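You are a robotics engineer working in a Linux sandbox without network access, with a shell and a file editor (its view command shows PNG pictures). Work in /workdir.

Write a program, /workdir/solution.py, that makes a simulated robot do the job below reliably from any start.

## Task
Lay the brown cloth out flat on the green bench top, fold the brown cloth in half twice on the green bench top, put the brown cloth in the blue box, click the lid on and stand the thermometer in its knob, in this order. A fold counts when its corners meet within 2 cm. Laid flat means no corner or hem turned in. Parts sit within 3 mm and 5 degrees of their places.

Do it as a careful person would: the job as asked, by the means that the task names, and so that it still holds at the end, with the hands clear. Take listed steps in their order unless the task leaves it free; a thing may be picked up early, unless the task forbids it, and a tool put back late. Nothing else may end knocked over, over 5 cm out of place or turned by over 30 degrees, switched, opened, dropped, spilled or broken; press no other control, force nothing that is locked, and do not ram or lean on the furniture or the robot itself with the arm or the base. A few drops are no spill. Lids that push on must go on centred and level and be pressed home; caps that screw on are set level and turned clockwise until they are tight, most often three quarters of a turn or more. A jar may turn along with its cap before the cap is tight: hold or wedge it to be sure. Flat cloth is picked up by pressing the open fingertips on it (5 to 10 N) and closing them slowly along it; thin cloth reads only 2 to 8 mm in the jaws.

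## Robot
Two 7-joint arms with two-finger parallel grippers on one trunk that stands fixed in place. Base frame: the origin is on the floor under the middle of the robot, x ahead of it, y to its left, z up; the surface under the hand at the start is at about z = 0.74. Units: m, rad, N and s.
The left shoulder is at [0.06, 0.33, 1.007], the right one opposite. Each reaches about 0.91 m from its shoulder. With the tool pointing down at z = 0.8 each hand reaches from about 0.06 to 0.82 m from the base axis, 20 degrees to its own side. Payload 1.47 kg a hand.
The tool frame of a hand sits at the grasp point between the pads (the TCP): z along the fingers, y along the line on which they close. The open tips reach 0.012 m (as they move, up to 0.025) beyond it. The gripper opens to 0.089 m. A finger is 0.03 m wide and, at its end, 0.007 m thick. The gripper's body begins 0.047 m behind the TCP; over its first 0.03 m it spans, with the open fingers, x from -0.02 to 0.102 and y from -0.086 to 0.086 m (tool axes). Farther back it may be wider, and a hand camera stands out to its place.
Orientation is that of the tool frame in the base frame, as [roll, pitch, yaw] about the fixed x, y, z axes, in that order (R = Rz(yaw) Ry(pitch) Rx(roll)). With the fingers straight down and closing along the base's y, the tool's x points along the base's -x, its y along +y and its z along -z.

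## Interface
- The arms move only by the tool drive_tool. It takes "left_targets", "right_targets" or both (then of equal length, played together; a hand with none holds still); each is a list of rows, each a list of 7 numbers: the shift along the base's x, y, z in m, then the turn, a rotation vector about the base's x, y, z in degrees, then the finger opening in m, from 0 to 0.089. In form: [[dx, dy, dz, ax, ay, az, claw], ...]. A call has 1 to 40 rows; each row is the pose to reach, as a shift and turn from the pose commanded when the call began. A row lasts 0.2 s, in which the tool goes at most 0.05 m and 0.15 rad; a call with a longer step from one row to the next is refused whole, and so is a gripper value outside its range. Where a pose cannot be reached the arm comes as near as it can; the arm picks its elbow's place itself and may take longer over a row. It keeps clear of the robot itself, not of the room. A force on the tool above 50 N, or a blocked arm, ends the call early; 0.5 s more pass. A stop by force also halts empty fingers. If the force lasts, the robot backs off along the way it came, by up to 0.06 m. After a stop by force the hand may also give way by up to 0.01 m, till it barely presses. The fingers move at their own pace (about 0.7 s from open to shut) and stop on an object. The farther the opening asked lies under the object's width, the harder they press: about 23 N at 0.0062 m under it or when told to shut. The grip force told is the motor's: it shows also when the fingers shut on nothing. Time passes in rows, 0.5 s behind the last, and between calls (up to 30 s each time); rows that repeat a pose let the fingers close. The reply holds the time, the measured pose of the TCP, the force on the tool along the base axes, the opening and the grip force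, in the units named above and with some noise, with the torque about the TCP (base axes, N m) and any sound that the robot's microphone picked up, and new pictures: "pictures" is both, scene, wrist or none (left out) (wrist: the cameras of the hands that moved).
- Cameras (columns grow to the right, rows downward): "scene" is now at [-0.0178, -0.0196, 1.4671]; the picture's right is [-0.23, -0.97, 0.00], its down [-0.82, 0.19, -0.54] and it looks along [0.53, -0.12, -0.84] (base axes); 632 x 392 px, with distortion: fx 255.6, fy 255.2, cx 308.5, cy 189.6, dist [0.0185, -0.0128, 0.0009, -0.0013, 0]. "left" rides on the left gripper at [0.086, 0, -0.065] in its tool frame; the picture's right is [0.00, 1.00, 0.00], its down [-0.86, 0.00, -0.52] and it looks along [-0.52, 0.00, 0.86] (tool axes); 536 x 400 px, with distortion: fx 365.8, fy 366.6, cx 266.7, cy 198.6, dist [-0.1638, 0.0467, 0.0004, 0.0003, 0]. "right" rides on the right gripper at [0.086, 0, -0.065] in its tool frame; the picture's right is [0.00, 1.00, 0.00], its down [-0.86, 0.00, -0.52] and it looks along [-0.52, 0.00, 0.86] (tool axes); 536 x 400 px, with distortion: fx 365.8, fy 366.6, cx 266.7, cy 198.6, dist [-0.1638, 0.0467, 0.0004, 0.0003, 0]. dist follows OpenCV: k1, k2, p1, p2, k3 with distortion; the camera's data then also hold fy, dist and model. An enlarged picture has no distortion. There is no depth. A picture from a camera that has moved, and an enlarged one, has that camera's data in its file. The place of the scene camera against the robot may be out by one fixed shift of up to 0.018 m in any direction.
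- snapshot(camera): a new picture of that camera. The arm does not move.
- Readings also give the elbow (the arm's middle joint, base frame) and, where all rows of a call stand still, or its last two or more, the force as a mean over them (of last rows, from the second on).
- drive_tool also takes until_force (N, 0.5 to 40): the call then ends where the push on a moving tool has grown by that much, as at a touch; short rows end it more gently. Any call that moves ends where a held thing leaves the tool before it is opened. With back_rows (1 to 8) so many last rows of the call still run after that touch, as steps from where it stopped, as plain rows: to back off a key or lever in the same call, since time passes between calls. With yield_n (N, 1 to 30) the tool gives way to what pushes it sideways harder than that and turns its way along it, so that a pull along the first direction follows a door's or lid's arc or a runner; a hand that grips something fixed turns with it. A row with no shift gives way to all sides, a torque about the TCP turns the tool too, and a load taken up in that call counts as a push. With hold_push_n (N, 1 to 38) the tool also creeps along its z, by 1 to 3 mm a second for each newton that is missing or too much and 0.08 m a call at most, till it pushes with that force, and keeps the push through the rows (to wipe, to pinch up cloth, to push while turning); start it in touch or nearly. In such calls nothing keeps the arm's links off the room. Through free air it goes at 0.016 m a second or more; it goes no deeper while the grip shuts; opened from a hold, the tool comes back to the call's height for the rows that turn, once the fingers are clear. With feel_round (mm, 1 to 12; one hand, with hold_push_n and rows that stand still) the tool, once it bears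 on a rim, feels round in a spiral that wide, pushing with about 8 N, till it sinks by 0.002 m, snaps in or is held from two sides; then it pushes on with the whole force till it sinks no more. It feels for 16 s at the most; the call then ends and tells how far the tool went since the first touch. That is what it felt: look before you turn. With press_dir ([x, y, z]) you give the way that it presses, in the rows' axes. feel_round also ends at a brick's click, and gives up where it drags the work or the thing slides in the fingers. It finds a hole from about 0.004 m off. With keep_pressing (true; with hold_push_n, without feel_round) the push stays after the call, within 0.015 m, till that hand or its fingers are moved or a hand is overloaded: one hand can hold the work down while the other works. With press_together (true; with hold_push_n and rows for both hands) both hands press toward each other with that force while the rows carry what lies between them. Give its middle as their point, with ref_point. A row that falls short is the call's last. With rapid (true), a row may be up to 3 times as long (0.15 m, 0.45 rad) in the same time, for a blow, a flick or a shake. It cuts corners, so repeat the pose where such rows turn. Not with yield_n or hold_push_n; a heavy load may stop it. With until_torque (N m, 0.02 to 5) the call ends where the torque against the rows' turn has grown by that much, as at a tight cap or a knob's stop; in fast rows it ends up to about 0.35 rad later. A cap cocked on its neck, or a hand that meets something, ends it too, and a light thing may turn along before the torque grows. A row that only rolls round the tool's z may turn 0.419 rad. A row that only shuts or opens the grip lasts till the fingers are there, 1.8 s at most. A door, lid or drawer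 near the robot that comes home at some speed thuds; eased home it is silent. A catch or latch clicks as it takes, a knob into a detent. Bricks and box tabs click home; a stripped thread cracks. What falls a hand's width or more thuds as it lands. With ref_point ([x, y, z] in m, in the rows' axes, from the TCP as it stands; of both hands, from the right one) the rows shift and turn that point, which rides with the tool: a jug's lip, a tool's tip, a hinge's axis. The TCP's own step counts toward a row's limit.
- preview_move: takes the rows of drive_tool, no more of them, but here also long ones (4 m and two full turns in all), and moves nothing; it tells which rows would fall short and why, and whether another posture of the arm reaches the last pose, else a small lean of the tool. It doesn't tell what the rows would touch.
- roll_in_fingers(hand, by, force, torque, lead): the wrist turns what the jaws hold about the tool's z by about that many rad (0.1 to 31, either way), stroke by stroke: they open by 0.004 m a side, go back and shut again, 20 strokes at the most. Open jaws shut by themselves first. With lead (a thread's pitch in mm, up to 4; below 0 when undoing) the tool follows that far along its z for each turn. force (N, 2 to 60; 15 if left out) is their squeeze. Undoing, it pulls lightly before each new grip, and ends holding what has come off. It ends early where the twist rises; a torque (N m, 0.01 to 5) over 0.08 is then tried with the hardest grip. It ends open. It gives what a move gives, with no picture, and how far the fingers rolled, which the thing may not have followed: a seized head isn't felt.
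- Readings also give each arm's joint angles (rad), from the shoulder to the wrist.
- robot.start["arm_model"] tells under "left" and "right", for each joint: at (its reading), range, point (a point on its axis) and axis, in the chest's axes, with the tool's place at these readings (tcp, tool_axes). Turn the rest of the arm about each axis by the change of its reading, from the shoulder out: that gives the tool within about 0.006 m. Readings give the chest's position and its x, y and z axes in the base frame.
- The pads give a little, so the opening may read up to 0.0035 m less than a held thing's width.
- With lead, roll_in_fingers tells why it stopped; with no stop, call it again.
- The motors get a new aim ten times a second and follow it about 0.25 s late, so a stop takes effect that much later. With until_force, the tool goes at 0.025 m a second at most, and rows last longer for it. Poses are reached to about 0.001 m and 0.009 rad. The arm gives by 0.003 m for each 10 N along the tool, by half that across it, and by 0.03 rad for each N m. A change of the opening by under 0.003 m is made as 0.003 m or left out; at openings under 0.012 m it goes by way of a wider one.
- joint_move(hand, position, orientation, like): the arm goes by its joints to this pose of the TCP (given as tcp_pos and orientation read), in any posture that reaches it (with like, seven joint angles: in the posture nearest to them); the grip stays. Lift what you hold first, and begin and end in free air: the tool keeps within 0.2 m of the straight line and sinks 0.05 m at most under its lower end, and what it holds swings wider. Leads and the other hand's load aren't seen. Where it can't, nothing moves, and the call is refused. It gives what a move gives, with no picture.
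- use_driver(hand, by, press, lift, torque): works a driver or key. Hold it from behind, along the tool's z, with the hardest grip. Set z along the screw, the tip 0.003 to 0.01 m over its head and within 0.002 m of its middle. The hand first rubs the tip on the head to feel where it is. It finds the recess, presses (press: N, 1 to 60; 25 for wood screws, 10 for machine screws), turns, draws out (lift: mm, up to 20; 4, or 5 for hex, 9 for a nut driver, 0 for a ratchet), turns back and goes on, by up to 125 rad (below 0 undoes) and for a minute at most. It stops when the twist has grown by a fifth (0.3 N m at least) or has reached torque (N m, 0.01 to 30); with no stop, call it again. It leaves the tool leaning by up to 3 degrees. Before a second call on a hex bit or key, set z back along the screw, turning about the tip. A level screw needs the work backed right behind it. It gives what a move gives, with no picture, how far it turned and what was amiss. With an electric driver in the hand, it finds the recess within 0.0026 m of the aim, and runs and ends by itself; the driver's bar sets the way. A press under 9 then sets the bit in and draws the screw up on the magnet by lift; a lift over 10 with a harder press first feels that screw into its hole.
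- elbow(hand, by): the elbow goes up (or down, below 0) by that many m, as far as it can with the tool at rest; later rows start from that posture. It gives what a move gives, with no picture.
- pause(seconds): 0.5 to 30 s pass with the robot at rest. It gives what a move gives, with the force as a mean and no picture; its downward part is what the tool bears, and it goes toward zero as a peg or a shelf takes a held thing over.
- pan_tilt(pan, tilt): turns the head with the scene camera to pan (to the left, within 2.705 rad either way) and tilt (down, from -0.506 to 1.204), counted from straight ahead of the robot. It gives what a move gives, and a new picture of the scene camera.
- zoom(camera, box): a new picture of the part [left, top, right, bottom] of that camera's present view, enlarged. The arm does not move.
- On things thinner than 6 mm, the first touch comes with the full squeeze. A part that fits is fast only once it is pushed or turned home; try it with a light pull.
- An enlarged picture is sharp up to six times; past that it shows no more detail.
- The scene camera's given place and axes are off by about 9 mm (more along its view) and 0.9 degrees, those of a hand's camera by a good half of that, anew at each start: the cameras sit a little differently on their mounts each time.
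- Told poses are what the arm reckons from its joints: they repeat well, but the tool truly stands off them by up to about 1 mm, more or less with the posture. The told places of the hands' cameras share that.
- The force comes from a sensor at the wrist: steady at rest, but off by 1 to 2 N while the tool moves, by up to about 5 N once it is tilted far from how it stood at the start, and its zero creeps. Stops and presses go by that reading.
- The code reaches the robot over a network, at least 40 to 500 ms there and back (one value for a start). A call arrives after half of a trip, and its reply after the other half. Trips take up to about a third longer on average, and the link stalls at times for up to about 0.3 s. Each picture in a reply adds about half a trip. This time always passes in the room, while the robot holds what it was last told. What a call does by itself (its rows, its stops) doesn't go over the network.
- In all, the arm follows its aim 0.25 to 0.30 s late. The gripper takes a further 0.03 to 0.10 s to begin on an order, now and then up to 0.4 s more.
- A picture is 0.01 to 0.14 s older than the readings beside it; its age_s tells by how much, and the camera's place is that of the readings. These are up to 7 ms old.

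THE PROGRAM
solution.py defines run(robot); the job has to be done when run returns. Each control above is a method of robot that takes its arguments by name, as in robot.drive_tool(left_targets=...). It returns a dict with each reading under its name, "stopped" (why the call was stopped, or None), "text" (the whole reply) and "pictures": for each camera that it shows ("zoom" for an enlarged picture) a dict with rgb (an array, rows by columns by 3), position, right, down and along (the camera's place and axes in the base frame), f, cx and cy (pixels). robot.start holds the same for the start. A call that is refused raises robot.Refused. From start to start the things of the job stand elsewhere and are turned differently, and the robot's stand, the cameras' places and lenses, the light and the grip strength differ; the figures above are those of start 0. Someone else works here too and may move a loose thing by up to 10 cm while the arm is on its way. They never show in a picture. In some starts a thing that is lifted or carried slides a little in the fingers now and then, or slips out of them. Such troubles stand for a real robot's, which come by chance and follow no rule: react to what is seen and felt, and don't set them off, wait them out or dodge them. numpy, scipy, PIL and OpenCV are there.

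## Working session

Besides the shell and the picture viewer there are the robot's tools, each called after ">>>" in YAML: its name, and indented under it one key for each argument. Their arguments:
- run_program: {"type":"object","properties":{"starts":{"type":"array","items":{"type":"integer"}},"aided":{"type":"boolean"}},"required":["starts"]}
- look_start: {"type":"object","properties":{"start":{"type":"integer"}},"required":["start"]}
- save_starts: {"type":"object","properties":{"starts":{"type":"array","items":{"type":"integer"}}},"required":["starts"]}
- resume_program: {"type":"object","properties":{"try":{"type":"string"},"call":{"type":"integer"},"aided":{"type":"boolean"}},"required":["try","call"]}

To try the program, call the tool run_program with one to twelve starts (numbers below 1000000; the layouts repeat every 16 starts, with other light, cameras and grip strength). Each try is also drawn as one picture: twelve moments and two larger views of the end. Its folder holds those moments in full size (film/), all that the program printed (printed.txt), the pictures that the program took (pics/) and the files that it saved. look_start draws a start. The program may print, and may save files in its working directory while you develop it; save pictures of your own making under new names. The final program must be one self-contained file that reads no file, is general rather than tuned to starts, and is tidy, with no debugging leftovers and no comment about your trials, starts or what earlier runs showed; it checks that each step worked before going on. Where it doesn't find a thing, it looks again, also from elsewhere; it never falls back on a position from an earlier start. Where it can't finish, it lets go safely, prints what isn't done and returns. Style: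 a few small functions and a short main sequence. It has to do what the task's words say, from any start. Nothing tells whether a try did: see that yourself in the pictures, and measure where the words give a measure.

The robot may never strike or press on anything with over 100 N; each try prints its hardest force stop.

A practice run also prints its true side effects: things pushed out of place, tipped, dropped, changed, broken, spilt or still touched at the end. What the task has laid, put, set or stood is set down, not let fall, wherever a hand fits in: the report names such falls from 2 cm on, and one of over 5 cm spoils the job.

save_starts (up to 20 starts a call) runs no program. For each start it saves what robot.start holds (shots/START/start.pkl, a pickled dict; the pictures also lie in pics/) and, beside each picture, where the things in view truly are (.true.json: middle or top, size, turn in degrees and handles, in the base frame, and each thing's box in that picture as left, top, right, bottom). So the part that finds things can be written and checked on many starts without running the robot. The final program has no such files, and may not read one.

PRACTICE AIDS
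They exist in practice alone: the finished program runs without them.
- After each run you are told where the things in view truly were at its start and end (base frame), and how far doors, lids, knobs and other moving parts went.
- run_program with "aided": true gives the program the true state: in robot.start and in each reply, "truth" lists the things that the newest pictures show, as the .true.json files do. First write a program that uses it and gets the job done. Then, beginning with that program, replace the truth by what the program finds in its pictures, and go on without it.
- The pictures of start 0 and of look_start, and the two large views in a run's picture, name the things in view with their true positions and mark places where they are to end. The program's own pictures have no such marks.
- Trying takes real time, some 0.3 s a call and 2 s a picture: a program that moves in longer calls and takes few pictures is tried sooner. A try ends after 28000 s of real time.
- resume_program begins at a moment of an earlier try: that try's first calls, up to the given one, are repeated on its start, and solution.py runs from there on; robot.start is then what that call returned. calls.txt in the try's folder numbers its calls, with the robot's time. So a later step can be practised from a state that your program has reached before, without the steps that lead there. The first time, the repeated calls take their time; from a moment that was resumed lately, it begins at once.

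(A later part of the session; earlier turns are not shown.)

```bash
cd /workdir && cat dev/vision.py dev/outline.py dev/dbg.py
```

```text
# ------------------------------------------------------------------ pictures

class View:
    """A picture with its camera; `mount` (shift, then turn, in camera axes) corrects the camera's told place."""

    def __init__(self, picture, camera, mount=np.zeros(6)):
        self.camera, self.rgb = camera, np.asarray(picture["rgb"])
        self.told = np.array(picture["position"], float), Rot.from_matrix(
            np.column_stack([picture[k] for k in ("right", "down", "along")])).as_matrix()
        f = picture["f"]
        self.lens = np.array([[f, 0, picture["cx"]], [0, picture.get("fy", f), picture["cy"]], [0, 0, 1.0]])
        self.dist = np.array(picture.get("dist", np.zeros(5)), float)
        self.correct(mount)
        smooth = cv2.GaussianBlur(self.rgb.astype(np.float32), (0, 0), 0.9) + 4
        red, blue = np.log(smooth[..., 0] / smooth[..., 1]), np.log(smooth[..., 2] / smooth[..., 1])
        greenish = (red < -0.1) & (blue < 0.02) & (red + blue < -0.25) & (smooth[..., 1] > 40)
        bench = np.median(smooth[greenish], axis=0) if greenish.mean() > 0.01 else np.array([105, 137, 118.0])
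        self.red, self.blue = red - np.log(bench[0] / bench[1]), blue - np.log(bench[2] / bench[1])
        self.bright = smooth[..., 1] / bench[1]

    def correct(self, mount):
        pos, axes = self.told
        self.pos, self.axes = pos + axes @ mount[:3], axes @ Rot.from_rotvec(mount[3:]).as_matrix()

    def mask(self, colour):
        red, blue, bright = self.red, self.blue, self.bright
        return {"green": (abs(red) < 0.12) & (abs(blue) < 0.16) & (bright > 0.3),
                "blue": (blue > 0.3) & (blue - red > 0.3),
                "brown": (red > 0.22) & (red - blue > 0.3) & (bright > 0.1),
                "dark": (red > 0.1) & (blue > 0.05) & (abs(red - blue) < 0.25) & (bright < 0.85),
                "white": (red > 0.12) & (abs(red - blue - 0.1) < 0.22) & (bright > 1.0)}[colour]

    def flat(self, pixels):
        """Pixels as points of the undistorted picture plane at distance 1."""
        pixels = np.asarray(pixels, float).reshape(-1, 1, 2)
        return cv2.undistortPointsIter(pixels, self.lens, self.dist, None, None, (3, 20, 1e-8)).reshape(-1, 2)

    def project(self, points):
        local = (np.atleast_2d(points) - self.pos) @ self.axes
        return local[:, :2] / np.maximum(local[:, 2:], 0.01)

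    def through_lens(self, flat):
        rays = np.column_stack([np.clip(flat, -1.4, 1.4), np.ones(len(flat))])
        return cv2.projectPoints(rays, np.zeros(3), np.zeros(3), self.lens, self.dist)[0].reshape(-1, 2)

    def pixels(self, points):
        return self.through_lens(self.project(points))

    def on_plane(self, pixels, z):
        """Where the rays through these pixels meet the level plane at height z, as x and y."""
        flat = self.flat(pixels)
        rays = np.column_stack([flat, np.ones(len(flat))]) @ self.axes.T
        return (self.pos + rays * ((z - self.pos[2]) / np.minimum(rays[:, 2:], -1e-3)))[:, :2]

    def region(self, points):
        """The mask of the pixels that the hull of these points covers."""
        hull = cv2.convexHull(np.float32(self.project(points)))[:, 0]
        rim = self.through_lens(np.linspace(hull, np.roll(hull, -1, 0), 100, axis=1).reshape(-1, 2))
        return cv2.fillPoly(np.zeros(self.rgb.shape[:2], np.uint8), [rim.round().astype(np.int32)], 1) > 0


def grown(mask, by):
    kernel = cv2.getStructuringElement(cv2.MORPH_ELLIPSE, (2 * abs(by) + 1,) * 2)
    return (cv2.dilate if by > 0 else cv2.erode)(mask.astype(np.uint8), kernel) > 0


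def blobs(mask, least=20):
    """The outer contours of a mask, the largest first."""
    found = cv2.findContours(mask.astype(np.uint8), cv2.RETR_EXTERNAL, cv2.CHAIN_APPROX_NONE)[0]
    return [c[:, 0] for c in sorted(found, key=cv2.contourArea, reverse=True) if cv2.contourArea(c) >= least]


def sharpen(view, contour, weights):
    """Moves contour points along their normals to where the weighted colour falls off outward."""
    tangent = (np.roll(contour, -4, 0) - np.roll(contour, 4, 0)).astype(float)
    outward = tangent[:, ::-1] * [1, -1] / np.maximum(np.linalg.norm(tangent, axis=1, keepdims=True), 1e-6)
    outward *= np.sign(cv2.contourArea(contour, oriented=True))
    steps = np.arange(-3, 3.6, 0.5)
    where = (contour[:, None] + outward[:, None] * steps[:, None]).astype(np.float32)
    channel = cv2.GaussianBlur(view.rgb.astype(np.float32) @ np.float32(weights), (0, 0), 0.7)
    fall = np.maximum(-np.diff(cv2.remap(channel, where[..., 0], where[..., 1], cv2.INTER_LINEAR)), 0) ** 3 + 1e-6
    return contour + outward * (fall @ (steps[1:] - 0.25) / fall.sum(1))[:, None]


def largest(mask, least, name):
    """The contour of the mask's largest blob, small gaps closed."""
    found = blobs(grown(grown(mask, 2), -2), least)
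    if not found:
        raise Failed("the %s is not where it was looked for" % name)
    return found[0]


def edge_points(view, contour, weights, beside=None):
    """The contour's sub-pixel points in the picture plane, where it lies next to the colour `beside`."""
    rows, columns = view.rgb.shape[:2]
    keep = (contour.min(1) > 4) & (contour[:, 0] < columns - 5) & (contour[:, 1] < rows - 5)
    if beside:
        keep &= grown(grown(view.mask(beside), -2), 7)[contour[:, 1], contour[:, 0]]
    if keep.sum() < 30:
        raise Failed("too little of an outline shows")
    return view.flat(sharpen(view, contour, weights)[keep][::3])


def slab(place, size, *heights):
    """The corners of a rectangle or square at place (x, y, yaw in degrees), at each of these heights."""
    half = np.array([direction(place[2]), direction(place[2] + 90)]) * np.reshape(size, (-1, 1)) / 2
    return np.array([at(place[:2] + np.dot(signs, half), z) for z in heights
                     for signs in ((1, 1), (-1, 1), (-1, -1), (1, -1))])


def rings(centre, profile, frame=Rot.identity()):
    """Points round a turned shape, given as (height along the frame's z, radius) pairs."""
    circle = direction(np.arange(0, 360, 10)).T
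    return centre + frame.apply(np.vstack([np.column_stack([r * circle, np.full(36, z)]) for z, r in profile]))


def outside(view, points, solid):
    """How far, in pixels, picture-plane points lie outside the silhouette of a convex solid."""
    shown = view.project(solid)
    hull = shown[cv2.convexHull(shown.astype(np.float32), returnPoints=False)[:, 0]]
    normals = (np.roll(hull, -1, 0) - hull)[:, ::-1] * [1, -1]
    normals /= np.maximum(np.linalg.norm(normals, axis=1, keepdims=True), 1e-12)
    return (points @ normals.T - (hull * normals).sum(1)).max(1) * view.lens[0, 0]



def robust_fit(residuals, start, scale, noise=0.5):
    """The values that bring most residuals near zero, and the mean misfit that is left."""
    for loss, width in (("soft_l1", 5.0), ("cauchy", noise)):
        start = least_squares(residuals, start, loss=loss, f_scale=width, x_scale=scale, max_nfev=40).x
    return start, np.minimum(np.abs(residuals(start)), 4).mean()


def fit_shape(shape, sightings, guess, turns=(0,), noise=0.5):
    """The x, y and yaw for which the silhouette of shape(place) fits these (view, edge points), and the misfit."""
    residuals = lambda place: np.concatenate([outside(view, points, shape(place)) for view, points in sightings])
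    fits = [robust_fit(residuals, np.r_[guess[:2], turn], [0.01, 0.01, 5], noise) for turn in turns]
    return min(fits, key=lambda fit: fit[1])


def gap(a, b):
    """The distance between two convex outlines, seen from above; below zero where they overlap."""
    ways = direction(np.arange(0, 360, 5))
    return ((np.atleast_2d(a)[:, :2] @ ways).min(0) - (np.atleast_2d(b)[:, :2] @ ways).max(0)).max()

# ------------------------------------------------------------------ the cloth's outline

SPACING = 0.002
FULL = 0.325           # the side of the flat cloth's outline


def cloth_outline(view):
    """The cloth's outline on the bench, counter-clockwise, a point every SPACING; None if it isn't in view."""
    found = blobs(grown(grown(view.mask("brown"), 2), -2), 300)
    if not found:
        return None
    line = view.on_plane(sharpen(view, found[0], (1, -1, 0)), BENCH + 0.002)
    line = gaussian_filter1d(line, 1.5, axis=0, mode="wrap")
    if cv2.contourArea(np.float32(line), oriented=True) < 0:
        line = line[::-1]
    line = np.vstack([line, line[:1]])
    run = np.r_[0, np.cumsum(np.linalg.norm(np.diff(line, axis=0), axis=1))]
    return np.column_stack([np.interp(np.arange(0, run[-1], SPACING), run, c) for c in line.T])


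def bend(line, span):
    """The left turn, in degrees, between the chords to `span` points behind and ahead."""
    behind, ahead = line - np.roll(line, span, 0), np.roll(line, -span, 0) - line
    return wrapped(heading(ahead.T) - heading(behind.T))


def roughness(view, line):
    """For each outline point, how strongly the shading changes just inside it: about 0 on flat cloth, 1 on folds."""
    shade = np.log(cv2.GaussianBlur(view.rgb[..., 0].astype(np.float32), (0, 0), 1.5) + 4)
    scale = view.lens[0, 0] / np.linalg.norm(view.pos - at(line.mean(0), BENCH)) / 1000
    creases = np.hypot(*np.gradient(shade)) * scale * grown(view.mask("brown"), -4)
    chord = np.roll(line, -5, 0) - np.roll(line, 5, 0)
    inward = across(chord.T).T / np.maximum(np.linalg.norm(chord, axis=1, keepdims=True), 1e-6)
    samples = []
    for depth in np.arange(0.004, 0.026, 0.002):
        where = view.pixels(np.column_stack([line + depth * inward, np.full(len(line), BENCH)])).astype(np.float32)
        samples.append(cv2.remap(creases.astype(np.float32), where[None, :, 0], where[None, :, 1], cv2.INTER_LINEAR)[0])
    return np.minimum(gaussian_filter1d(np.max(samples, axis=0), 3, mode="wrap") / 0.08, 1)


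def tips(line, rough):
    """The outline's outward tips, each with its two edges' directions and how unlike a free corner it looks."""
    turning = bend(line, 8)
    found = []
    for i in np.flatnonzero((turning > 30) & (turning == maximum_filter1d(turning, 17, mode="wrap"))):
        point = lambda k: line[(i + k) % len(line)]
        ahead, behind = unit(point(14) - point(3)), unit(point(-14) - point(-3))
        angle = np.degrees(np.arccos(ahead @ behind))
        crooked = sum(np.degrees(np.arccos(np.clip(unit(point(24 * s) - point(13 * s)) @ e, -1, 1)))
                      for s, e in ((1, ahead), (-1, behind)))
        doubt = abs(angle - 90) / 45 + min(crooked, 60) / 120 + 1.5 * rough[np.arange(i - 15, i + 16) % len(line)].mean()
        found.append(SimpleNamespace(index=i, pos=point(0), ahead=ahead, behind=behind, doubt=doubt))
    return found


def quadrangle(line):
    """The four-sided figure that the outline's straight stretches make, counter-clockwise."""
    rough = cv2.boxPoints(cv2.minAreaRect(np.float32(line))).astype(float)
    rough = rough[np.argsort(heading((rough - rough.mean(0)).T))]
    sides = []
    for a, b in zip(rough, np.roll(rough, -1, 0)):
        along, inward = (line - a) @ (b - a) / np.sum((b - a) ** 2), (line - a) @ across(unit(b - a))
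        near = line[(abs(along - 0.5) < 0.42) & (inward < 0.04)]
        if len(near) < 10:
            return rough
        fit = cv2.fitLine(np.float32(near * 1000), cv2.DIST_HUBER, 1.5, 0.01, 0.01)[:, 0]
        sides.append(np.r_[across(fit[:2]), across(fit[:2]) @ fit[2:] / 1000])
    pairs = np.stack([np.roll(sides, 1, 0), sides], 1)
    return np.linalg.solve(pairs[..., :2], pairs[..., 2:])[..., 0]


def shape_of(view, line):
    """The cloth as it lies: its outline, the fitted corners, and how well it fills that figure."""
    corners = quadrangle(line)
    sides = np.linalg.norm(np.roll(corners, -1, 0) - corners, axis=1)
    off = np.array([cv2.pointPolygonTest(np.float32(corners), (float(x), float(y)), True) for x, y in line])
    blunt = np.array([np.linalg.norm(line - c, axis=1).min() for c in corners])
    rough, area = roughness(view, line), cv2.contourArea(np.float32(line))
    oblong = abs(np.exp(4j * np.radians(heading((np.roll(line, -8, 0) - np.roll(line, 8, 0)).T))).mean())
    return SimpleNamespace(line=line, rough=rough, tips=tips(line, rough), corners=corners, sides=sides, middle=corners.mean(0),
                           blunts=blunt, blunt=blunt.max(), dent=off.max(), bulge=-off.min(), area=area,
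                           spread=area > 0.55 * CLOTH ** 2 and oblong > 0.57)


def inside(cloth, point):
    """How far a point lies inside the cloth's outline."""
    return cv2.pointPolygonTest(np.float32(cloth.line), (float(point[0]), float(point[1])), True)


def square_round(cloth, sound):
    """The corners of the full-size square that holds the outline and runs along most of its smooth stretches;
    those that face the given ways are more likely to be true hems."""
    tangents = heading((np.roll(cloth.line, -4, 0) - np.roll(cloth.line, 4, 0)).T)
    trust = (1 - 0.7 * cloth.rough) * (1 + (abs(wrapped(tangents[:, None] - 90 - np.array(sound))) < 30).any(1))

    def two_sides(angle):
        run = cloth.line @ direction(angle)
        weight = trust * (abs(wrapped(tangents - angle + 90, 180)) < 20)
        middles = np.linspace(run.max() - FULL / 2, run.min() + FULL / 2, 60)
        scores = np.exp(-((abs(run - middles[:, None]) - FULL / 2) / 0.005) ** 2) @ weight
        return scores.max(), middles[scores.argmax()] * direction(angle)

    fits = np.array([two_sides(angle) for angle in range(180)], object).reshape(2, 90, 2).sum(0)
    angle = np.argmax(fits[:, 0])
    return slab(np.r_[fits[angle, 1], angle], FULL, 0)[:, :2]

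# ---- debug
import time as _time, pickle as _pickle
_T0=_time.time(); TRUTH={}; _N=[0]
np.set_printoptions(precision=4,suppress=True,linewidth=200)
def dbg(*a):
    with open('log.txt','a') as f: print(*a,file=f)
def dbg_truth(r):
    for t in r.get('truth',[]) or []:
        if 'centre' in t or t['name'] not in TRUTH: TRUTH[t['name']]=t
def dbg_call(s,name,args):
    r=s.last; dbg_truth(r)
    import sys
    f=sys._getframe(2); names=[]
    while f and len(names)<3 and f.f_code.co_name!='run':
        if f.f_code.co_name not in('move','call'): names.append(f.f_code.co_name)
        f=f.f_back
    o=f"[{s.robot._n}] {'<'.join(names)} {name if name!='drive_tool' else ''} t={r['time_s']:.1f}"
    for h in('left','right'):
        if h+'_targets' in args or args.get('hand')==h:
            p=s.pose(h)
            o+=f" | {h[0]} {r[h+'_tcp_pos']} y{p.yaw:.0f} l{np.round(p.lean).astype(int).tolist()} F{r[h+'_contact_force']} w{r[h+'_grip_width']}"+(f" q{np.round(r[h+'_joint angles'],1).tolist()}" if 'park' in names or 'reach' in (r['stopped'] or '') else '')
    extra=[l.replace("the force on the tool changed by as much as was asked; the commanded pose now lies on the row's line, as far along as the tool got","FORCE").replace("out of reach, approached as far as the arm can","SHORT").replace("; it has an f, cx and cy of its own","")[:260] for l in r['text'].split('\n') if not l.startswith(('left_','right_','time_s','chest','head pan','left joints','right joints'))]
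    dbg(o,*extra)
def dbg_save(name,obj):
    _N[0]+=1
    obj=[dict(rgb=o.rgb,told=o.told,lens=o.lens,dist=o.dist,pos=o.pos,axes=o.axes,camera=o.camera) if type(o).__name__=='View' else o for o in obj]
    with open(f'{_N[0]:03d}_{name}.pkl','wb') as f: _pickle.dump(obj,f)
def dbg_cloth(tag=''):
    c=TRUTH.get('brown cloth')
    if c:
        k=np.array(c['own_corners']); d=[int(1000*np.linalg.norm(k[i]-k[j])) for i,j in ((0,1),(1,2),(2,3),(3,0),(0,2),(1,3))]
        dbg('   TRUE cloth',tag,c['own_corners'] if not tag else '',c['lies_open'],c['top_z'],'d',d)

def dbg_state(rig,world):
    dbg('STATE',repr({'world':{k:np.asarray(v).tolist() for k,v in vars(world).items() if k!='tried'},'mounts':{k:v.tolist() for k,v in rig.mounts.items()}}))
def dbg_resume(robot,S):
    rig=Rig(robot); dbg_truth(robot.start); rig.mounts={k:np.array(v) for k,v in S['mounts'].items()}
    for h in SIDE:
        rig.grip[h]=0.0 if robot.start[h+'_gripper_force']>5 else min(OPEN,robot.start[h+'_grip_width'])
    return rig,SimpleNamespace(**{k:np.array(v) for k,v in S['world'].items()})

def dbg_true(name):
    t=TRUTH.get({'box':'blue box','lid':'white lid','stand':'thermometer stand'}.get(name,name))
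    return (t.get('centre'),t.get('yaw'),t.get('tilt')) if t else ''
```

```bash
cd /workdir && cat dev/survey.py dev/lid.py
```

```text
# ------------------------------------------------------------------ finding the things

BOX_RIM, BOX_FILL = 0.102, 0.058
LID_PLUG, LID_PLATE, LID_HEIGHT = 0.008, 0.012, 0.04
SOLIDS = {"box": (0.222, 0, BOX_RIM), "lid": (0.23, LID_PLUG, LID_PLATE), "stand": ((0.09, 0.07), 0, 0.008)}
COLOURS = {"box": ("blue", (0, -1, 1)), "lid": ("white", (1, 0, 0)), "stand": ("dark", (0, -1, 0))}


def solid(name, place, margin=0.0, foot=BENCH):
    size, low, high = SOLIDS[name]
    return slab(place, np.add(size, 2 * margin), foot + low, foot + high)


def edges_of(view, name, place, margin):
    colour, weights = COLOURS[name]
    contour = largest(view.mask(colour) & view.region(solid(name, place, margin)), 100, name)
    return edge_points(view, contour, weights, "green")


def fit_place(name, sightings, guess):
    place, misfit = fit_shape(lambda p: solid(name, p), sightings, guess, (0, 45, 90, 135) if name == "stand" else (0, 45))
    dbg("   FIT", name, place, "%.2f" % misfit, dbg_true(name))  #DBG
    if misfit > 3.0:
        raise Failed("the %s does not look as it should" % name)
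    return place


def bench_outline(view):
    outline = view.on_plane(largest(grown(view.mask("green"), -1), 2000, "bench"), BENCH)
    return cv2.boxPoints(cv2.minAreaRect(np.float32(outline))).astype(float)


def bench_mask(view, world, near=None, within=0.0):
    """The pixels that show the bench top short of its edges, if asked only near a point."""
    step, (rows, columns) = 4, view.rgb.shape[:2]
    grid = np.mgrid[:rows:step, :columns:step]
    points = view.on_plane(grid[::-1].reshape(2, -1).T + step / 2, BENCH)
    keep = inset(world, points) > 0.012
    if near is not None:
        keep &= np.linalg.norm(points - near[:2], axis=1) < within
    return np.kron(keep.reshape(grid.shape[1:]), np.ones((step, step), bool))[:rows, :columns]


def inset(world, points):
    """How far these points lie inside the bench's edges."""
    offsets = np.atleast_2d(points)[:, :2] - world.bench.mean(0)
    sides = world.bench[1] - world.bench[0], world.bench[2] - world.bench[1]
    return np.min([np.linalg.norm(side) / 2 - np.abs(offsets @ unit(side)) for side in sides], axis=0)


def spot(view, world, name):
    """The rough middle of the box (large and blue), the lid (a small blue thing on white) or the stand (dark)."""
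    mask = view.mask("dark" if name == "stand" else "blue") & bench_mask(view, world)
    if name == "stand":
        mask = grown(mask & ~view.region(solid("box", world.box, 0.02)), -2)
    for contour in blobs(grown(mask, 1), 15):
        z = BENCH + {"box": 0.06, "lid": 0.026, "stand": 0.008}[name]
        middle, radius = cv2.minEnclosingCircle(np.float32(view.on_plane(contour, z)))
        white = view.mask("white")[view.region(slab(np.r_[middle, 0], 0.15, BENCH))].mean()
        if {"box": radius > 0.1, "lid": radius < 0.05 and white > 0.45, "stand": 0.03 < radius < 0.085}[name]:
            return np.r_[middle, 0]
    raise Failed("the %s is not in view" % name)


def search(rig, find):
    """Gives find(scene picture); where that fails, takes the hands out of the way and turns the head to look again."""
    for pan, tilt in ((None, None), (0.0, 0.95), (0.45, 0.95), (-0.45, 0.95), (0.0, 0.7)):
        if pan is not None:
            rig.park()
            rig.call("pan_tilt", pan=pan, tilt=tilt)
        try:
            return find(rig.look("scene"))
        except Failed as trouble:
            missing = trouble
    raise missing


def locate(rig, world, name):
    """Finds the box, the lid or the stand in an enlarged scene picture, notes its place and gives the sighting."""
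    def find(scene):
        guess = spot(scene, world, name)
        view = rig.zoom(scene, solid(name, guess, 0.07))
        sighting = view, edges_of(view, name, guess, 0.08 if name != "stand" else 0.03)
        setattr(world, name, fit_place(name, [sighting], guess))
        return sighting

    return search(rig, find)


def eye_pose(hand, target, distance, yaw):
    """The pose whose camera sees the target from that distance, above the fingers in the picture."""
    pose = Pose([0, 0, 0], yaw, 0.7 * reach_lean(hand, at(target, target[2] + distance + 0.02)))
    return pose.placing([0.086 - distance * np.sin(0.4), 0, distance * np.cos(0.4) - 0.065], target)


def calibrate(rig, world, sightings):
    """Fits the three cameras' mounts together with the places of box and lid."""
    cameras, names = list(rig.mounts), ["box", "lid"]
    spread = np.concatenate([[0.012] * 6 if c == "scene" else [0.004] * 3 + [0.006] * 3 for c in cameras])

    def misfits(x):
        for name, view, points in sightings:
            view.correct(x[:18].reshape(3, 6)[cameras.index(view.camera)])
            yield outside(view, points, solid(name, x[18:].reshape(2, 3)[names.index(name)]))

    x, _ = robust_fit(lambda x: np.concatenate([*misfits(x), x[:18] / spread]),
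                      np.r_[np.zeros(18), world.box, world.lid], np.r_[spread, [0.005, 0.005, 1] * 2])
    dbg("calibrated", [np.median(np.abs(m)).round(2) for m in misfits(x)], x[18:])  #DBG
    if max(np.median(np.abs(m)) for m in misfits(x)) > 1.0:
        raise Failed("the pictures of box and lid do not agree")
    rig.mounts = dict(zip(cameras, x[:18].reshape(3, 6)))
    world.box, world.lid = x[18:].reshape(2, 3)


def survey(rig, world):
    """Finds bench, box, lid and stand, and calibrates the cameras on box and lid."""
    for hand in SIDE:
        rig.reset_posture(hand)
    world.bench = search(rig, bench_outline)
    watched = {"left": "lid", "right": "box"}
    sightings = [(name, *locate(rig, world, name)) for name in watched.values()]
    for yaw in (180, 90, 0):
        rig.move({hand: eye_pose(hand, at(getattr(world, name), BENCH + SOLIDS[name][2]), 0.34, yaw * SIDE[hand])
                  for hand, name in watched.items()}, rest=2, pictures="wrist")
        for hand, name in watched.items():
            view = View(rig.last["pictures"][hand], hand)
            sightings.append((name, view, edges_of(view, name, getattr(world, name), 0.05)))
    calibrate(rig, world, sightings)
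    rig.park()
    world.bench = search(rig, bench_outline)
    locate(rig, world, "stand")

# ------------------------------------------------------------------ taking and setting down rigid things

def look_from(rig, hand, pose):
    rig.go({hand: pose}, rest=2, pictures="wrist")
    return View(rig.last["pictures"][hand], hand, rig.mounts[hand])


def carried(pose, place, goal, turn=0.0):
    """The pose that brings a thing held at this place to the goal, turned about the vertical."""
    spin = Rot.from_euler("z", turn, degrees=True)
    return Pose(at(goal, 0) + spin.apply(pose.pos - at(place, 0)), pose.yaw + turn,
                spin.apply(at(pose.lean, 0))[:2], pose.grip)


def shut_on(rig, hand, pose, width):
    rig.go({hand: pose.but(grip=0.0)}, rest=1)
    if abs(rig.width(hand) + 0.001 - width) > 0.004:
        raise Failed("the %s hand did not get hold" % hand)
    return pose.but(grip=0.0)


def seize(rig, hand, grip, shift_seen, width):
    """Takes a last look from just above the grip, comes down by feel and shuts; gives the holding pose."""
    rig.go({hand: above(hand, grip)}, step=0.048)
    shift = shift_seen(look_from(rig, hand, grip.moved(0.05 * UP)))
    if np.linalg.norm(shift) > 0.007:
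        raise Failed("the thing to be taken has moved")
    grip = grip.moved(at(shift, 0))
    rig.move({hand: [grip.moved(0.04 * UP), grip]}, step=0.01, until_force=5)
    short = rig.pose(hand).pos[2] - grip.pos[2]
    if short > 0.004:
        raise Failed("the fingers come down on something")
    return shut_on(rig, hand, grip.moved(max(short, 0) * UP), width)


def set_down(rig, hand, pose, opening):
    """Lowers what the hand holds till it touches, near this pose, and opens the fingers."""
    rig.go({hand: pose.moved(0.014 * UP)}, step=0.02)
    rig.move({hand: pose.moved(-0.006 * UP)}, step=0.002, until_force=2.5)
    rig.go({hand: rig.pose(hand).but(grip=opening)}, rest=1)


def withdraw(rig, hand):
    rig.go({hand: rig.pose(hand).moved(0.07 * UP)}, step=0.025)


def push_down(rig, force, rows=8, **options):
    """Presses with the right hand where it stands; gives the height of its TCP afterwards."""
    rig.call("drive_tool", right_targets=[[0.0] * 7] * rows, hold_push_n=force, **options)
    return rig.pose("right").pos[2]


# ------------------------------------------------------------------ the lid

KNOB = 0.032
SEATED = BENCH + BOX_RIM - LID_PLUG      # the height of the lid's foot on the closed box


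def see_knob(view, place, foot=BENCH):
    """Where the knob of a lid whose foot is at this height stands in a hand's picture."""
    knob = lambda p: rings(at(p, foot), [(LID_PLATE, KNOB / 2), (LID_HEIGHT - 0.0005, KNOB / 2)])
    near = view.region(slab(np.r_[place[:2], 0], 0.08, foot, foot + LID_HEIGHT))
    points = edge_points(view, largest(view.mask("blue") & near, 400, "knob"), (-1, 0, 0.3))
    found, misfit = fit_shape(knob, [(view, points)], place)
    dbg("   KNOB", found[:2], "%.2f" % misfit, dbg_true("lid"))  #DBG
    if misfit > 2.6:
        raise Failed("the knob does not look as it should")
    return found[:2]


def take_lid(rig, world, hand):
    """Grips the knob square to the lid's edges, leaning about the closing line if the reach calls for it."""
    tips = at(world.lid, BENCH + LID_PLATE + 0.004)
    lean = 1.3 * np.linalg.norm(reach_lean(hand, tips))
    yaw = wrist_yaw(hand, heading(tips[:2] - SHOULDER[hand]) + 180) if lean else 110 * SIDE[hand]
    yaw += wrapped(world.lid[2] - yaw, 90)
    grip = leaning(tips + (0.012 + 0.015 * np.sin(np.radians(lean))) * UP, yaw, lean, 0.06, 0.01)
    return seize(rig, hand, grip, lambda view: see_knob(view, world.lid) - world.lid[:2], KNOB)


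def shift_lid(rig, world, place):
    """Carries the lid low over the bench with the left hand and sets it down at a new place."""
    swept = np.vstack([solid("lid", p) for p in (world.lid, place)])
    lift = UP * (0.016 if all(gap(swept, o) > 0.02 for o in small_things(rig, world)) else 0.06)
    grip = take_lid(rig, world, "left")
    goal = carried(grip, world.lid, place, wrapped(place[2] - world.lid[2], 90))
    rig.go({"left": [grip.moved(lift), goal.moved(lift)]}, step=0.03)
    set_down(rig, "left", goal, 0.06)
    withdraw(rig, "left")
    rig.park("left")
    locate(rig, world, "lid")


def lid_askew(rig, world, foot):
    """By how many degrees the lid, held over the box, is turned against it in the scene camera."""
    view = rig.zoom(rig.look("scene"), solid("lid", world.box, 0.04, foot))
    contour = largest(view.mask("white") & view.region(solid("lid", world.box, 0.03, foot)), 400, "lid")
    place, misfit = fit_shape(lambda p: solid("lid", p, 0, foot), [(view, edge_points(view, contour, (1, 0, 0), "green"))],
                              world.box, [world.box[2]])
    dbg("   ASKEW", place - world.box, "%.2f" % misfit, dbg_true("lid"), dbg_true("box")); dbg_save("askew", [view])  #DBG
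    return wrapped(place[2] - world.box[2], 90) if misfit < 2.6 else 0.0


def click_home(rig, seat):
    """Lowers the lid on the box and presses it; feels round first if it stays on the rim. Tells whether it clicked."""
    heard = len(rig.sounds)
    rig.move({"right": seat.moved(-0.003 * UP)}, step=0.002, until_force=5)
    if push_down(rig, 10, 4) > seat.pos[2] + 0.006:
        push_down(rig, 12, 2, feel_round=6)
    for force in (28, 38):
        depth = seat.pos[2] - push_down(rig, force)
        dbg("   pressed", depth, dbg_true("lid"), dbg_true("box"), rig.sounds[heard:])  #DBG
        if any("snap" in sound or "click" in sound for sound in rig.sounds[heard:]):
            return True
    return False


def close_box(rig, world):
    """Brings the lid within the right hand's reach, sets it on the box and presses it home."""
    locate(rig, world, "box")
    locate(rig, world, "lid")
    if stretch_of("right", world.lid) > 0.68:
        shift_lid(rig, world, np.r_[world.middle - [0, 0.03], world.box[2]])
    grip = take_lid(rig, world, "right")
    seat = carried(grip, grip.pos, world.box, wrapped(world.box[2] - world.lid[2], 90)).moved((SEATED - BENCH) * UP)
    over = seat.moved(0.025 * UP)
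    rig.go({"right": [grip.but(pos=at(grip.pos, over.pos[2])), over]}, rest=1)
    for _ in range(2):
        askew = lid_askew(rig, world, SEATED + 0.025)
        seat.yaw -= askew * (abs(askew) > 0.7)
        rig.go({"right": seat.moved(0.02 * UP)})
        if click_home(rig, seat):
            rig.go({"right": rig.pose("right").but(grip=0.06)}, rest=1)
            withdraw(rig, "right")
            world.lid = world.box
            return
        rig.go({"right": seat.moved(0.025 * UP)}, step=0.01, rest=1)
    rig.go({"right": grip.but(pos=at(grip.pos, over.pos[2]))})
    set_down(rig, "right", grip, 0.06)
    raise Failed("the lid does not click on")
```

```bash
cd /workdir && cat dev/thermo.py; cat folds.py lg.sh mk.sh ex.sh; cat /tmp/stagepics.py
```

```text
# ------------------------------------------------------------------ the thermometer

DIAL, STEM_END = 0.04, 0.033      # the dial's width; from the dial's middle to the stem's end
FACE = [(-0.0065, 0.0194)]
BACK = [(0.0065, 0.02), (STEM_END, 0.002)]
FLANK = [(-0.007, 0.0188), (0.007, 0.018), (STEM_END, 0.002)]     # its sides mirror the bench and look narrower
# For each tilt of the stem from straight down in which it can rest: the height of the dial's middle, and what shows.
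RESTS = {0: (STEM_END, FACE), 57: (0.0206, FLANK), 90: (0.02, FLANK), 180: (0.007, BACK)}


def stem_frame(tilt, way):
    return Rot.from_euler("yz", [180 - tilt, way], degrees=True)


def strange(view, world, near=None, within=0.0):
    """The mask of what is on the bench besides cloth, box, lid and stand."""
    stand = np.vstack([solid("stand", world.stand, 0.004), rings(at(world.stand, BENCH), [(0.036, 0.016)])])
    mask = bench_mask(view, world, near, within) & ~view.mask("green") & ~grown(view.mask("brown"), 2)
    for points, bright in ((stand, view.mask("white")), (solid("box", world.box, 0.012), False),
                           (solid("lid", world.lid, 0.006), False)):
        if near is None or gap(points, near) < within + 0.05:
            mask &= ~view.region(points) | bright
    return grown(grown(mask & (view.bright > 0.45), -1), 1)


def spot_thermometer(scene, world):
    for contour in blobs(strange(scene, world), 12):
        middle, radius = cv2.minEnclosingCircle(np.float32(scene.on_plane(contour, BENCH + 0.025)))
        if 0.012 < radius < 0.05:
            return np.array(middle)
    raise Failed("the thermometer is not in view")


def hull_points(view, mask):
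    hull = cv2.convexHull(largest(mask, 400, "thermometer"))
    return view.flat(blobs(cv2.fillConvexPoly(np.zeros(mask.shape, np.uint8), hull, 1))[0][::3])


def see_thermometer(views, world, near, tilts=RESTS):
    """How the thermometer rests in a hand's pictures: the dial's middle, the stem's tilt and the way it points."""
    masks = [strange(view, world, near, 0.07) for view in views]
    whites = [grown(grown(mask & view.mask("white"), -2), 2) for view, mask in zip(views, masks)]
    fits = []
    for tilt in (t for t in tilts if t or all(blobs(white, 400) for white in whites)):
        height, profile = RESTS[tilt]
        sightings = [(view, hull_points(view, mask)) for view, mask in zip(views, masks if tilt else whites)]
        guess = views[0].on_plane(largest(masks[0], 400, "thermometer"), BENCH + height).mean(0)
        for foot in [BENCH] + [BENCH + SOLIDS["stand"][2]] * bool(gap(guess, solid("stand", world.stand)) < 0.01):
            place, misfit = fit_shape(lambda p: rings(at(p, foot + height), profile, stem_frame(tilt, p[2])),
                                      sightings, guess, range(0, 360, 45 if tilt % 180 else 360), noise=2.0)
            fits.append(SimpleNamespace(middle=at(place, foot + height), tilt=tilt, way=place[2], misfit=misfit))
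    best = min(fits, key=lambda fit: fit.misfit, default=None)
    if best: dbg("   TH", best.middle, best.tilt, int(best.way), [(f.tilt, round(float(f.misfit), 2)) for f in fits], dbg_true("thermometer"))  #DBG
    if not best or best.misfit > 2.6:
        raise Failed("the thermometer does not look as it should")
    return best


def small_things(rig, world):
    """The outlines of the stand and the thermometer."""
    locate(rig, world, "stand")
    world.thermometer = search(rig, lambda scene: spot_thermometer(scene, world))
    return solid("stand", world.stand), rings(at(world.thermometer, BENCH), [(0, 0.03)])


def find_thermometer(rig, world, hand=None):
    """Looks at the thermometer from two sides with the hand that is to take it."""
    near = search(rig, lambda scene: spot_thermometer(scene, world))
    hand = hand or ("right" if stretch_of("right", near) < 0.68 and near[1] < world.middle[1] + 0.1 else "left")
    views = [look_from(rig, hand, eye_pose(hand, at(near, BENCH + 0.03), 0.2, yaw * SIDE[hand])) for yaw in (45, 165)]
    dbg_save("th", views)  #DBG
    return hand, see_thermometer(views, world, near)


def dial_depth(tilt):
    """How far beyond the TCP the dial's middle is taken."""
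    return 0.0215 if tilt == 180 else 0.009


def take_thermometer(rig, world, hand, seen, lean=0):
    """Grips the dial by its rim, the hand turned to where it has room, the camera over the face if it lies askew."""
    post, knob = (rings(at(p, 0), [(0, KNOB / 2)]) for p in (world.stand, world.lid))

    def cost(grip):
        fingers, body = slab(np.r_[seen.middle[:2], grip.yaw], (0.03, 0.085), 0), footprint(grip)
        pairs = [(fingers, post), (body, solid("box", world.box, 0.005))]
        pairs += [(fingers, solid("stand", world.stand)), (fingers, solid("lid", world.lid))] * (seen.tilt > 0)
        pairs += [(body, post), (body, knob)] * bool(lean)
        twist = abs(grip.yaw - 170 * SIDE[hand])
        return (sum(max(0, 0.008 - gap(*pair)) for pair in pairs) * 1000 + max(0, twist - 125)
                + (abs(wrapped(grip.yaw - seen.way)) if seen.tilt % 180 else twist) / 180)

    yaws = (seen.way, seen.way + 180) if seen.tilt % 180 else range(0, 360, 10)
    depth = dial_depth(seen.tilt) - 0.012 * np.sin(np.radians(-lean))
    grip = min((leaning(seen.middle, wrist_yaw(hand, yaw), lean, 0.062, depth) for yaw in yaws), key=cost)
    shift = lambda view: see_thermometer([view], world, seen.middle, [seen.tilt]).middle[:2] - seen.middle[:2]
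    return seize(rig, hand, grip, shift, DIAL)


def move_thermometer(rig, world, hand, seen, place, upright):
    """Carries the thermometer to a free place; if asked, tips it there toward standing on its stem."""
    lean = -20 if upright and seen.tilt == 180 else 0
    grip = take_thermometer(rig, world, hand, seen, lean)
    depth = (seen.middle - grip.pos) @ grip.rot.apply(UP)
    upright = upright and (seen.tilt % 180 == 0 or abs(wrapped(grip.yaw - seen.way)) < 90)
    yaw = (168 if upright else 90) * SIDE[hand]
    pose = lambda tilt, lean, depth, grip=0.0: leaning(at(place, BENCH + RESTS[tilt][0]), yaw, lean, grip, depth)
    goal = pose(seen.tilt, lean, depth)
    rig.go({hand: [p.but(pos=at(p.pos, goal.pos[2] + 0.055)) for p in (grip, goal)]}, step=0.035)
    if upright and seen.tilt == 180:
        rig.go({hand: pose(90, 60, depth).moved(0.04 * UP)})
        set_down(rig, hand, pose(90, 60, depth), 0.047)
        rig.go({hand: [pose(90, angle, 0.012, 0.047) for angle in (45, 20, 0, -27)]})
        dbg(dbg_true("thermometer"))  #DBG
        rig.go({hand: shut_on(rig, hand, pose(90, -27, 0.012), DIAL).moved(0.035 * UP)}, step=0.02)
        goal = pose(0, 63, 0.012)
    elif upright:
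        goal = pose(57, 33, depth) if seen.tilt == 90 else pose(0, seen.tilt, depth)
    rig.go({hand: goal.moved(0.03 * UP)})
    set_down(rig, hand, goal, 0.062)
    withdraw(rig, hand)
    rig.park(hand)


def covered(view, place):
    """Whether something hides the top of the knob on the closed box."""
    return view.mask("blue")[view.region(rings(at(place, SEATED + LID_HEIGHT), [(0, 0.006)]))].mean() < 0.5


def feed_stem(rig, world, grip):
    """Takes the upright thermometer over the box and feeds its stem into the knob; tells whether it went in."""
    over = lambda place: grip.but(pos=at(place, grip.pos[2] + SEATED - BENCH + LID_HEIGHT))
    aside = over(world.box[:2] + 0.05 * direction(grip.yaw)).moved(0.02 * UP)
    rig.go({"right": grip.but(pos=at(grip.pos, aside.pos[2]))})
    world.lid = np.r_[see_knob(look_from(rig, "right", aside), world.box, SEATED), world.box[2]]
    touch = over(world.lid)
    for _ in range(2):
        rig.go({"right": touch.moved(0.014 * UP)}, step=0.015)
        rig.move({"right": touch.moved(-0.028 * UP)}, step=0.003, until_force=4)
        if push_down(rig, 8, 6) > touch.pos[2] - 0.012:
            push_down(rig, 10, 2, feel_round=6)
        sunk = touch.pos[2] - push_down(rig, 12, 5)
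        dbg("   sunk", sunk, dbg_true("thermometer"), dbg_true("lid"))  #DBG
        if sunk > 0.012:
            return True
    return False


def stand_in_knob(rig, world):
    """Stands the thermometer up within the right hand's reach, takes it by the dial and sets it into the knob."""
    for _ in range(4):
        hand, seen = find_thermometer(rig, world)
        if hand == "right" and seen.tilt == 0:
            break
        move_thermometer(rig, world, hand, seen, world.middle, upright=True)
    else:
        raise Failed("the thermometer does not stay upright")
    grip = take_thermometer(rig, world, "right", seen)
    if not feed_stem(rig, world, grip):
        rig.go({"right": [p.but(pos=at(p.pos, 0.95)) for p in (rig.pose("right"), grip)]}, step=0.025)
        set_down(rig, "right", grip, 0.062)
        raise Failed("the stem does not find the bore")
    rig.go({"right": rig.pose("right").but(grip=0.062)}, rest=1)
    withdraw(rig, "right")
    if not covered(look_from(rig, "right", eye_pose("right", at(world.lid, SEATED + LID_HEIGHT), 0.2, grip.yaw)), world.lid):
        raise Failed("the thermometer did not stay in the knob")
# folds.py RUNNO... : true corner offsets after each fold (bottom..top order), mm
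import sys,re,glob,ast,numpy as np
np.set_printoptions(precision=0,suppress=True)
I=lambda a:' '.join('%3.0f'%x for x in a)
for r in sys.argv[1:]:
  for d in sorted(glob.glob(f'/workdir/runs/{r}_*'),key=lambda d:int(d.split('start')[1])):
    st=None;prev=None;k=None;w='';var='';order=None;name=d.split('/')[-1].replace('start','');last=None;pend=None
    L=list(open(d+'/log.txt'))
    for i,l in enumerate(L):
        if re.match(r'\[\d+\] (pinch|press)<',l) and st is not None and st>=0 and ('press<' not in l or ' w0.0' in l and float(re.findall(r' w(0\.\d+)',l)[0])<0.02): w+=' '+'/'.join('%.1f'%(float(x)*1000) for x in re.findall(r' w(0\.\d+)',l))
        if re.match(r'\[\d+\] through<',l) and st is not None and st>=0: last='/'.join('%.1f'%(float(x)*1000) for x in re.findall(r' w(0\.\d+)',l))
        if l.startswith('FAILED') and st is not None and st>=0: w+=' FAILED'
        if 'TRUE cloth  [' in l and (i+1>=len(L) or 'SEEN' in L[i+1] or st==2 and 'zoom' in L[i-1] ):
            k=np.array(ast.literal_eval(re.search(r'\[\[.*\]\]',l).group(0)))*1000
            if len(k)<4: continue
            D=np.linalg.norm(k[:,None]-k,axis=2); D2=np.linalg.norm(k[:,None,:2]-k[:,:2],axis=2)
            if st==0:
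                j=1 if D[0,1]<D[0,3] else 3
                pairs=sorted([[0,j],[2,4-j]],key=lambda p:k[p,0].mean())   # near, far
                pairs=[sorted(p,key=lambda i:k[i,2]) for p in pairs]
                a=np.array([np.cos(np.radians(-10)),np.sin(np.radians(-10))]); e=np.array([a[1],-a[0]])
                print('%-7s fold1%s>%s  top-bottom (near,far): out %s along %s  z %s  3D %s'%(name,w,last,I([(k[p[1],:2]-k[p[0],:2])@e for p in pairs]),I([(k[p[1],:2]-k[p[0],:2])@a for p in pairs]),I(k[pairs[0]+pairs[1],2]-741),I([D[p[0],p[1]] for p in pairs])))
                order=pairs[1]+pairs[0][::-1]
            elif st in(1,2) and order:
                q=k[order]-k[order].mean(0)
                print('%-7s %s%s>%s  x %s | y %s | z %s  3D %.0f 2D %.0f'%(name,'fold2' if st==1 else 'box  ' if k[:,2].min()>790 else 'miss ',w,last,I(q[:,0]),I(q[:,1]),I(k[order,2]-k[:,2].min()),D.max(),D2.max()),var.split('}')[st-1] if var.count('}')>=st else '')
            st=None;w=''
        if l.startswith('VARIANT'): var+=re.search(r'{.*}',l).group(0).replace("'",'').replace(': ','=')
        if l.startswith('STAGE'): st=int(l.split()[1]); prev=k; w=''
#!/bin/bash
# lg.sh run from to
awk -v a=$2 -v b=$3 'match($0,/^\[[0-9]+\]/){n=substr($0,2,RLENGTH-2)+0} n>=a&&n<=b' /workdir/runs/$1/log.txt | grep -v -e '^STATE' -e 'snapshot t=' -e 'zoom t=' | sed -e "s/the force on the tool changed by as much as was asked; the commanded pose now lies on the row's line, as far along as the tool got/FORCE/; s/out of reach, approached as far as the arm can/SHORT/; s/np.float64//g; s/array//g; s/, /,/g" | sed -e "s/hardest press of base.*//" | cut -c1-${4:-300}
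#!/bin/bash
# mk.sh main [run-with-state]
cd /workdir; cat dev/core.py dev/dbg.py dev/vision.py dev/outline.py dev/survey.py dev/cloth.py dev/fold.py dev/lid.py dev/thermo.py dev/job.py dev/$1.py > solution.py
if [ -n "$2" ]; then python3 - "$2" <<'P'
import sys
st=[l[6:].strip() for l in open(f'/workdir/runs/{sys.argv[1]}/log.txt') if l.startswith('STATE')][-1]
s=open('/workdir/solution.py').read().replace('__S__',st); open('/workdir/solution.py','w').write(s)
P
fi
python3 -c "import solution"; date
#!/bin/bash
# ex.sh main staterun 'dict'
cd /workdir; sed "s/__P__/dict($3)/" dev/$1.py > dev/_e.py; ./mk.sh _e $2
# stagepics.py run n cam : files of camera `cam` taken after the n-th last "cloth" zoom (approx: by listing order)
import sys,glob,os,re
d='/workdir/runs/'+sys.argv[1]+'/pics/'
fs=sorted(glob.glob(d+'*.png'))
a,b=map(int,sys.argv[3].split(':')) if len(sys.argv)>3 else (0,0)
l=[f for f in fs if re.search(sys.argv[2],f)]
print(' '.join(l[a:b if b else None]))
```

```bash
cd /workdir && python3 folds.py 053; for s in 1 2 5 6 13 14; do ls runs/053_start$s/pics/*.png | wc -l; done; ls runs/053_start5/pics/*.png | xargs -n1 basename | tr '\n' ' '
```

```text
053_0   fold1 2.7/3.0 2.7/2.7>None  top-bottom (near,far): out   3   2 along   9   7  z   2   8   0   3  3D  11   8
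053_0   fold2 2.3/4.6 2.3/2.3 FAILED>None  x 162 158 -156 -164 | y   5  -3  -3   1 | z   0  11   8   2  3D 326 2D 326 {grip=far
053_2   fold1 2.4/2.4 2.4/2.4>None  top-bottom (near,far): out   7   9 along  -9  -7  z   0   3   0   0  3D  12  12
053_2   fold2 FAILED>None  x 167 158 -168 -158 | y   6  -2  -4   1 | z   0   0   3   0  3D 335 2D 335 {grip=far
053_2   fold2 FAILED>None  x 167 158 -168 -158 | y   6  -2  -4   1 | z   0   0   3   0  3D 335 2D 335 {grip=far
053_2   fold2 FAILED>None  x 167 158 -168 -158 | y   6  -2  -4   1 | z   0   0   3   0  3D 335 2D 335 {grip=far
053_2   fold2 FAILED>None  x 167 158 -168 -158 | y   6  -2  -4   1 | z   0   0   3   0  3D 335 2D 335 {grip=far
053_2   fold2 FAILED>None  x 167 158 -168 -158 | y   6  -2  -4   1 | z   0   0   3   0  3D 335 2D 335 {grip=far
053_2   fold2 FAILED>None  x 167 158 -168 -158 | y   6  -2  -4   1 | z   0   0   3   0  3D 335 2D 335 {grip=far
053_2   fold2 FAILED>None  x 167 158 -168 -158 | y   6  -2  -4   1 | z   0   0   3   0  3D 335 2D 335 {grip=far
053_2   fold2 FAILED>None  x 167 158 -168 -158 | y   6  -2  -4   1 | z   0   0   3   0  3D 335 2D 335 {grip=far
053_2   fold2 FAILED>None  x 167 158 -168 -158 | y   6  -2  -4   1 | z   0   0   3   0  3D 335 2D 335 {grip=far
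053_2   fold2 FAILED>None  x 167 158 -168 -158 | y   6  -2  -4   1 | z   0   0   3   0  3D 335 2D 335 {grip=far
053_3   fold1 1.9/5.3 1.9/2.5>None  top-bottom (near,far): out   5   9 along  -6  -9  z   2   6   0   3  3D   9  13
053_3   fold2 3.7/3.1 3.7/2.8>None  x   5   2  -6  -0 | y   4  -0  -4   0 | z   6   4   4   0  3D 13 2D 13 {grip=left
053_3   miss  7.1 4.0>None  x   2  -0  -4   2 | y   3  -1  -0  -1 | z   6   5   4   0  3D 7 2D 6 {test=True
053_4   fold1 5.6/2.3 2.3/2.3>None  top-bottom (near,far): out   9   5 along  -4  -1  z   0   1   0   2  3D   9   6
053_4   fold2 2.0/4.8 2.0/1.6 FAILED>None  x 163 158 -163 -158 | y   2  -2  -4   4 | z   0   4   2   0  3D 326 2D 326 {grip=far
053_4   fold2 3.2/4.0 2.9/1.6 FAILED>None  x 167 155 -163 -159 | y   7   1  -7  -0 | z   0   8   1   0  3D 330 2D 330 {grip=far
053_4   fold2 2.9/2.3 2.9/2.3>None  x  -1  -6   1   6 | y   5   6 -10  -2 | z   8   4   3   0  3D 17 2D 17 {grip=far
053_4   miss  4.4 4.0>None  x  -4  -6   4   5 | y   3   5  -4  -5 | z  12   0   9   0  3D 17 2D 15 {test=True
053_6   fold1 2.6/2.6 2.6/2.6>None  top-bottom (near,far): out   8  11 along  -3   1  z   0   0   0   6  3D   8  13
053_6   fold2 2.6/5.8 2.6/2.6>None  x   8  -1  -5  -1 | y   8  -2  -6  -0 | z  16   3   1   0  3D 25 2D 20 {grip=far
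053_6   miss  6.1 3.5>None  x   5  -1  -2  -1 | y   7  -2  -4  -1 | z  20   7   5   0  3D 22 2D 13 {test=True
053_12  fold1 2.3/4.7 2.3/2.3>None  top-bottom (near,far): out   7  -1 along   3   7  z   0   7   0   7  3D  10  10
053_12  fold2 FAILED>None  x 157 164 -160 -162 | y   0   0  -4   3 | z   0   7   7   0  3D 326 2D 326 {grip=far
053_12  fold2 FAILED>None  x 157 164 -160 -162 | y   0   0  -4   3 | z   0   7   7   0  3D 326 2D 326 {grip=far
053_12  fold2 FAILED>None  x 157 164 -160 -162 | y   0   0  -4   3 | z   0   7   7   0  3D 326 2D 326 {grip=far
053_12  fold2 FAILED>None  x 157 164 -160 -162 | y   0   0  -4   3 | z   0   7   7   0  3D 326 2D 326 {grip=far
053_12  fold2 FAILED>None  x 157 164 -160 -162 | y   0   0  -4   3 | z   0   7   7   0  3D 326 2D 326 {grip=far
053_12  fold2 FAILED>None  x 157 164 -160 -162 | y   0   0  -4   3 | z   0   7   7   0  3D 326 2D 326 {grip=far
053_14  fold1 6.0/3.6 2.4/2.4>None  top-bottom (near,far): out   4   3 along  10   1  z   0   5   0  11  3D  12  11
053_14  fold2 2.4/8.3 2.4/2.4 FAILED>None  x 161 149 -150 -159 | y   8  -4  -4   2 | z   0  11   5   0  3D 320 2D 320 {grip=far
053_14  fold2 4.8/3.6 2.7/3.2>None  x  11   1  -3 -10 | y   0  -9   1   7 | z  17   5   1   0  3D 28 2D 22 {grip=far
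053_15  fold1 4.0/2.4 2.4/2.4>None  top-bottom (near,far): out   6   1 along   3   3  z   0   5   0  10  3D   8  11
053_15  fold2 6.4/2.0 6.4/2.0>None  x  74 -26 -22 -26 | y  72 -20 -29 -23 | z   4   5   1   0  3D 140 2D 140 {grip=left
209
135
211
193
215
163
000_left.png 000_right.png 000_scene.png 003_scene.png 004_scene.png 005_zoom.png 006_scene.png 007_zoom.png 008_left.png 008_right.png 009_left.png 009_right.png 011_left.png 011_right.png 015_scene.png 016_scene.png 017_zoom.png 019_scene.png 020_zoom.png 021_scene.png 022_zoom.png 023_scene.png 024_scene.png 025_left.png 026_left.png 029_left.png 042_scene.png 043_zoom.png 044_scene.png 045_scene.png 046_zoom.png 047_scene.png 049_left.png 061_scene.png 062_zoom.png 064_scene.png 065_zoom.png 069_scene.png 096_scene.png 097_zoom.png 100_scene.png 102_left.png 102_right.png 103_left.png 103_right.png 104_left.png 104_right.png 106_left.png 106_right.png 106_scene.png 108_left.png 108_right.png 108_scene.png 109_left.png 109_right.png 109_scene.png 110_left.png 110_right.png 110_scene.png 111_left.png 111_right.png 111_scene.png 116_scene.png 117_zoom.png 121_scene.png 123_left.png 123_right.png 124_left.png 124_right.png 125_left.png 125_right.png 126_left.png 126_right.png 126_scene.png 128_left.png 128_right.png 128_scene.png 129_left.png 129_right.png 129_scene.png 130_left.png 130_right.png 130_scene.png 131_left.png 131_right.png 131_scene.png 136_scene.png 137_zoom.png 140_scene.png 142_left.png 142_right.png 143_left.png 143_right.png 144_left.png 144_right.png 145_left.png 145_right.png 145_scene.png 147_left.png 147_right.png 147_scene.png 148_left.png 148_right.png 148_scene.png 149_left.png 149_right.png 149_scene.png 150_left.png 150_right.png 150_scene.png 154_scene.png 155_zoom.png 158_scene.png 160_left.png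 160_right.png 161_left.png 161_right.png 162_left.png 162_right.png 163_left.png 163_right.png 163_scene.png 165_left.png 165_right.png 165_scene.png 166_left.png 166_right.png 166_scene.png 167_left.png 167_right.png 167_scene.png 168_left.png 168_right.png 168_scene.png 173_scene.png 174_zoom.png 177_scene.png 179_left.png 179_right.png 180_left.png 180_right.png 181_left.png 181_right.png 182_left.png 182_right.png 182_scene.png 184_left.png 184_right.png 184_scene.png 185_left.png 185_right.png 185_scene.png 186_left.png 186_right.png 186_scene.png 187_left.png 187_right.png 187_scene.png 192_scene.png 193_zoom.png 196_scene.png 198_left.png 198_right.png 199_left.png 199_right.png 200_left.png 200_right.png 202_right.png 203_right.png 204_right.png 205_left.png 205_right.png 205_scene.png 207_left.png 207_right.png 207_scene.png 208_left.png 208_right.png 208_scene.png 209_left.png 209_right.png 209_scene.png 210_left.png 210_right.png 210_scene.png 215_scene.png 216_zoom.png 219_scene.png 221_left.png 221_right.png 222_left.png 222_right.png 223_left.png 223_right.png 224_left.png 224_right.png 224_scene.png 226_left.png 226_right.png 226_scene.png 227_left.png 227_right.png 227_scene.png 228_left.png 228_right.png 228_scene.png 229_left.png 229_right.png 229_scene.png 234_scene.png 235_zoom.png 
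```

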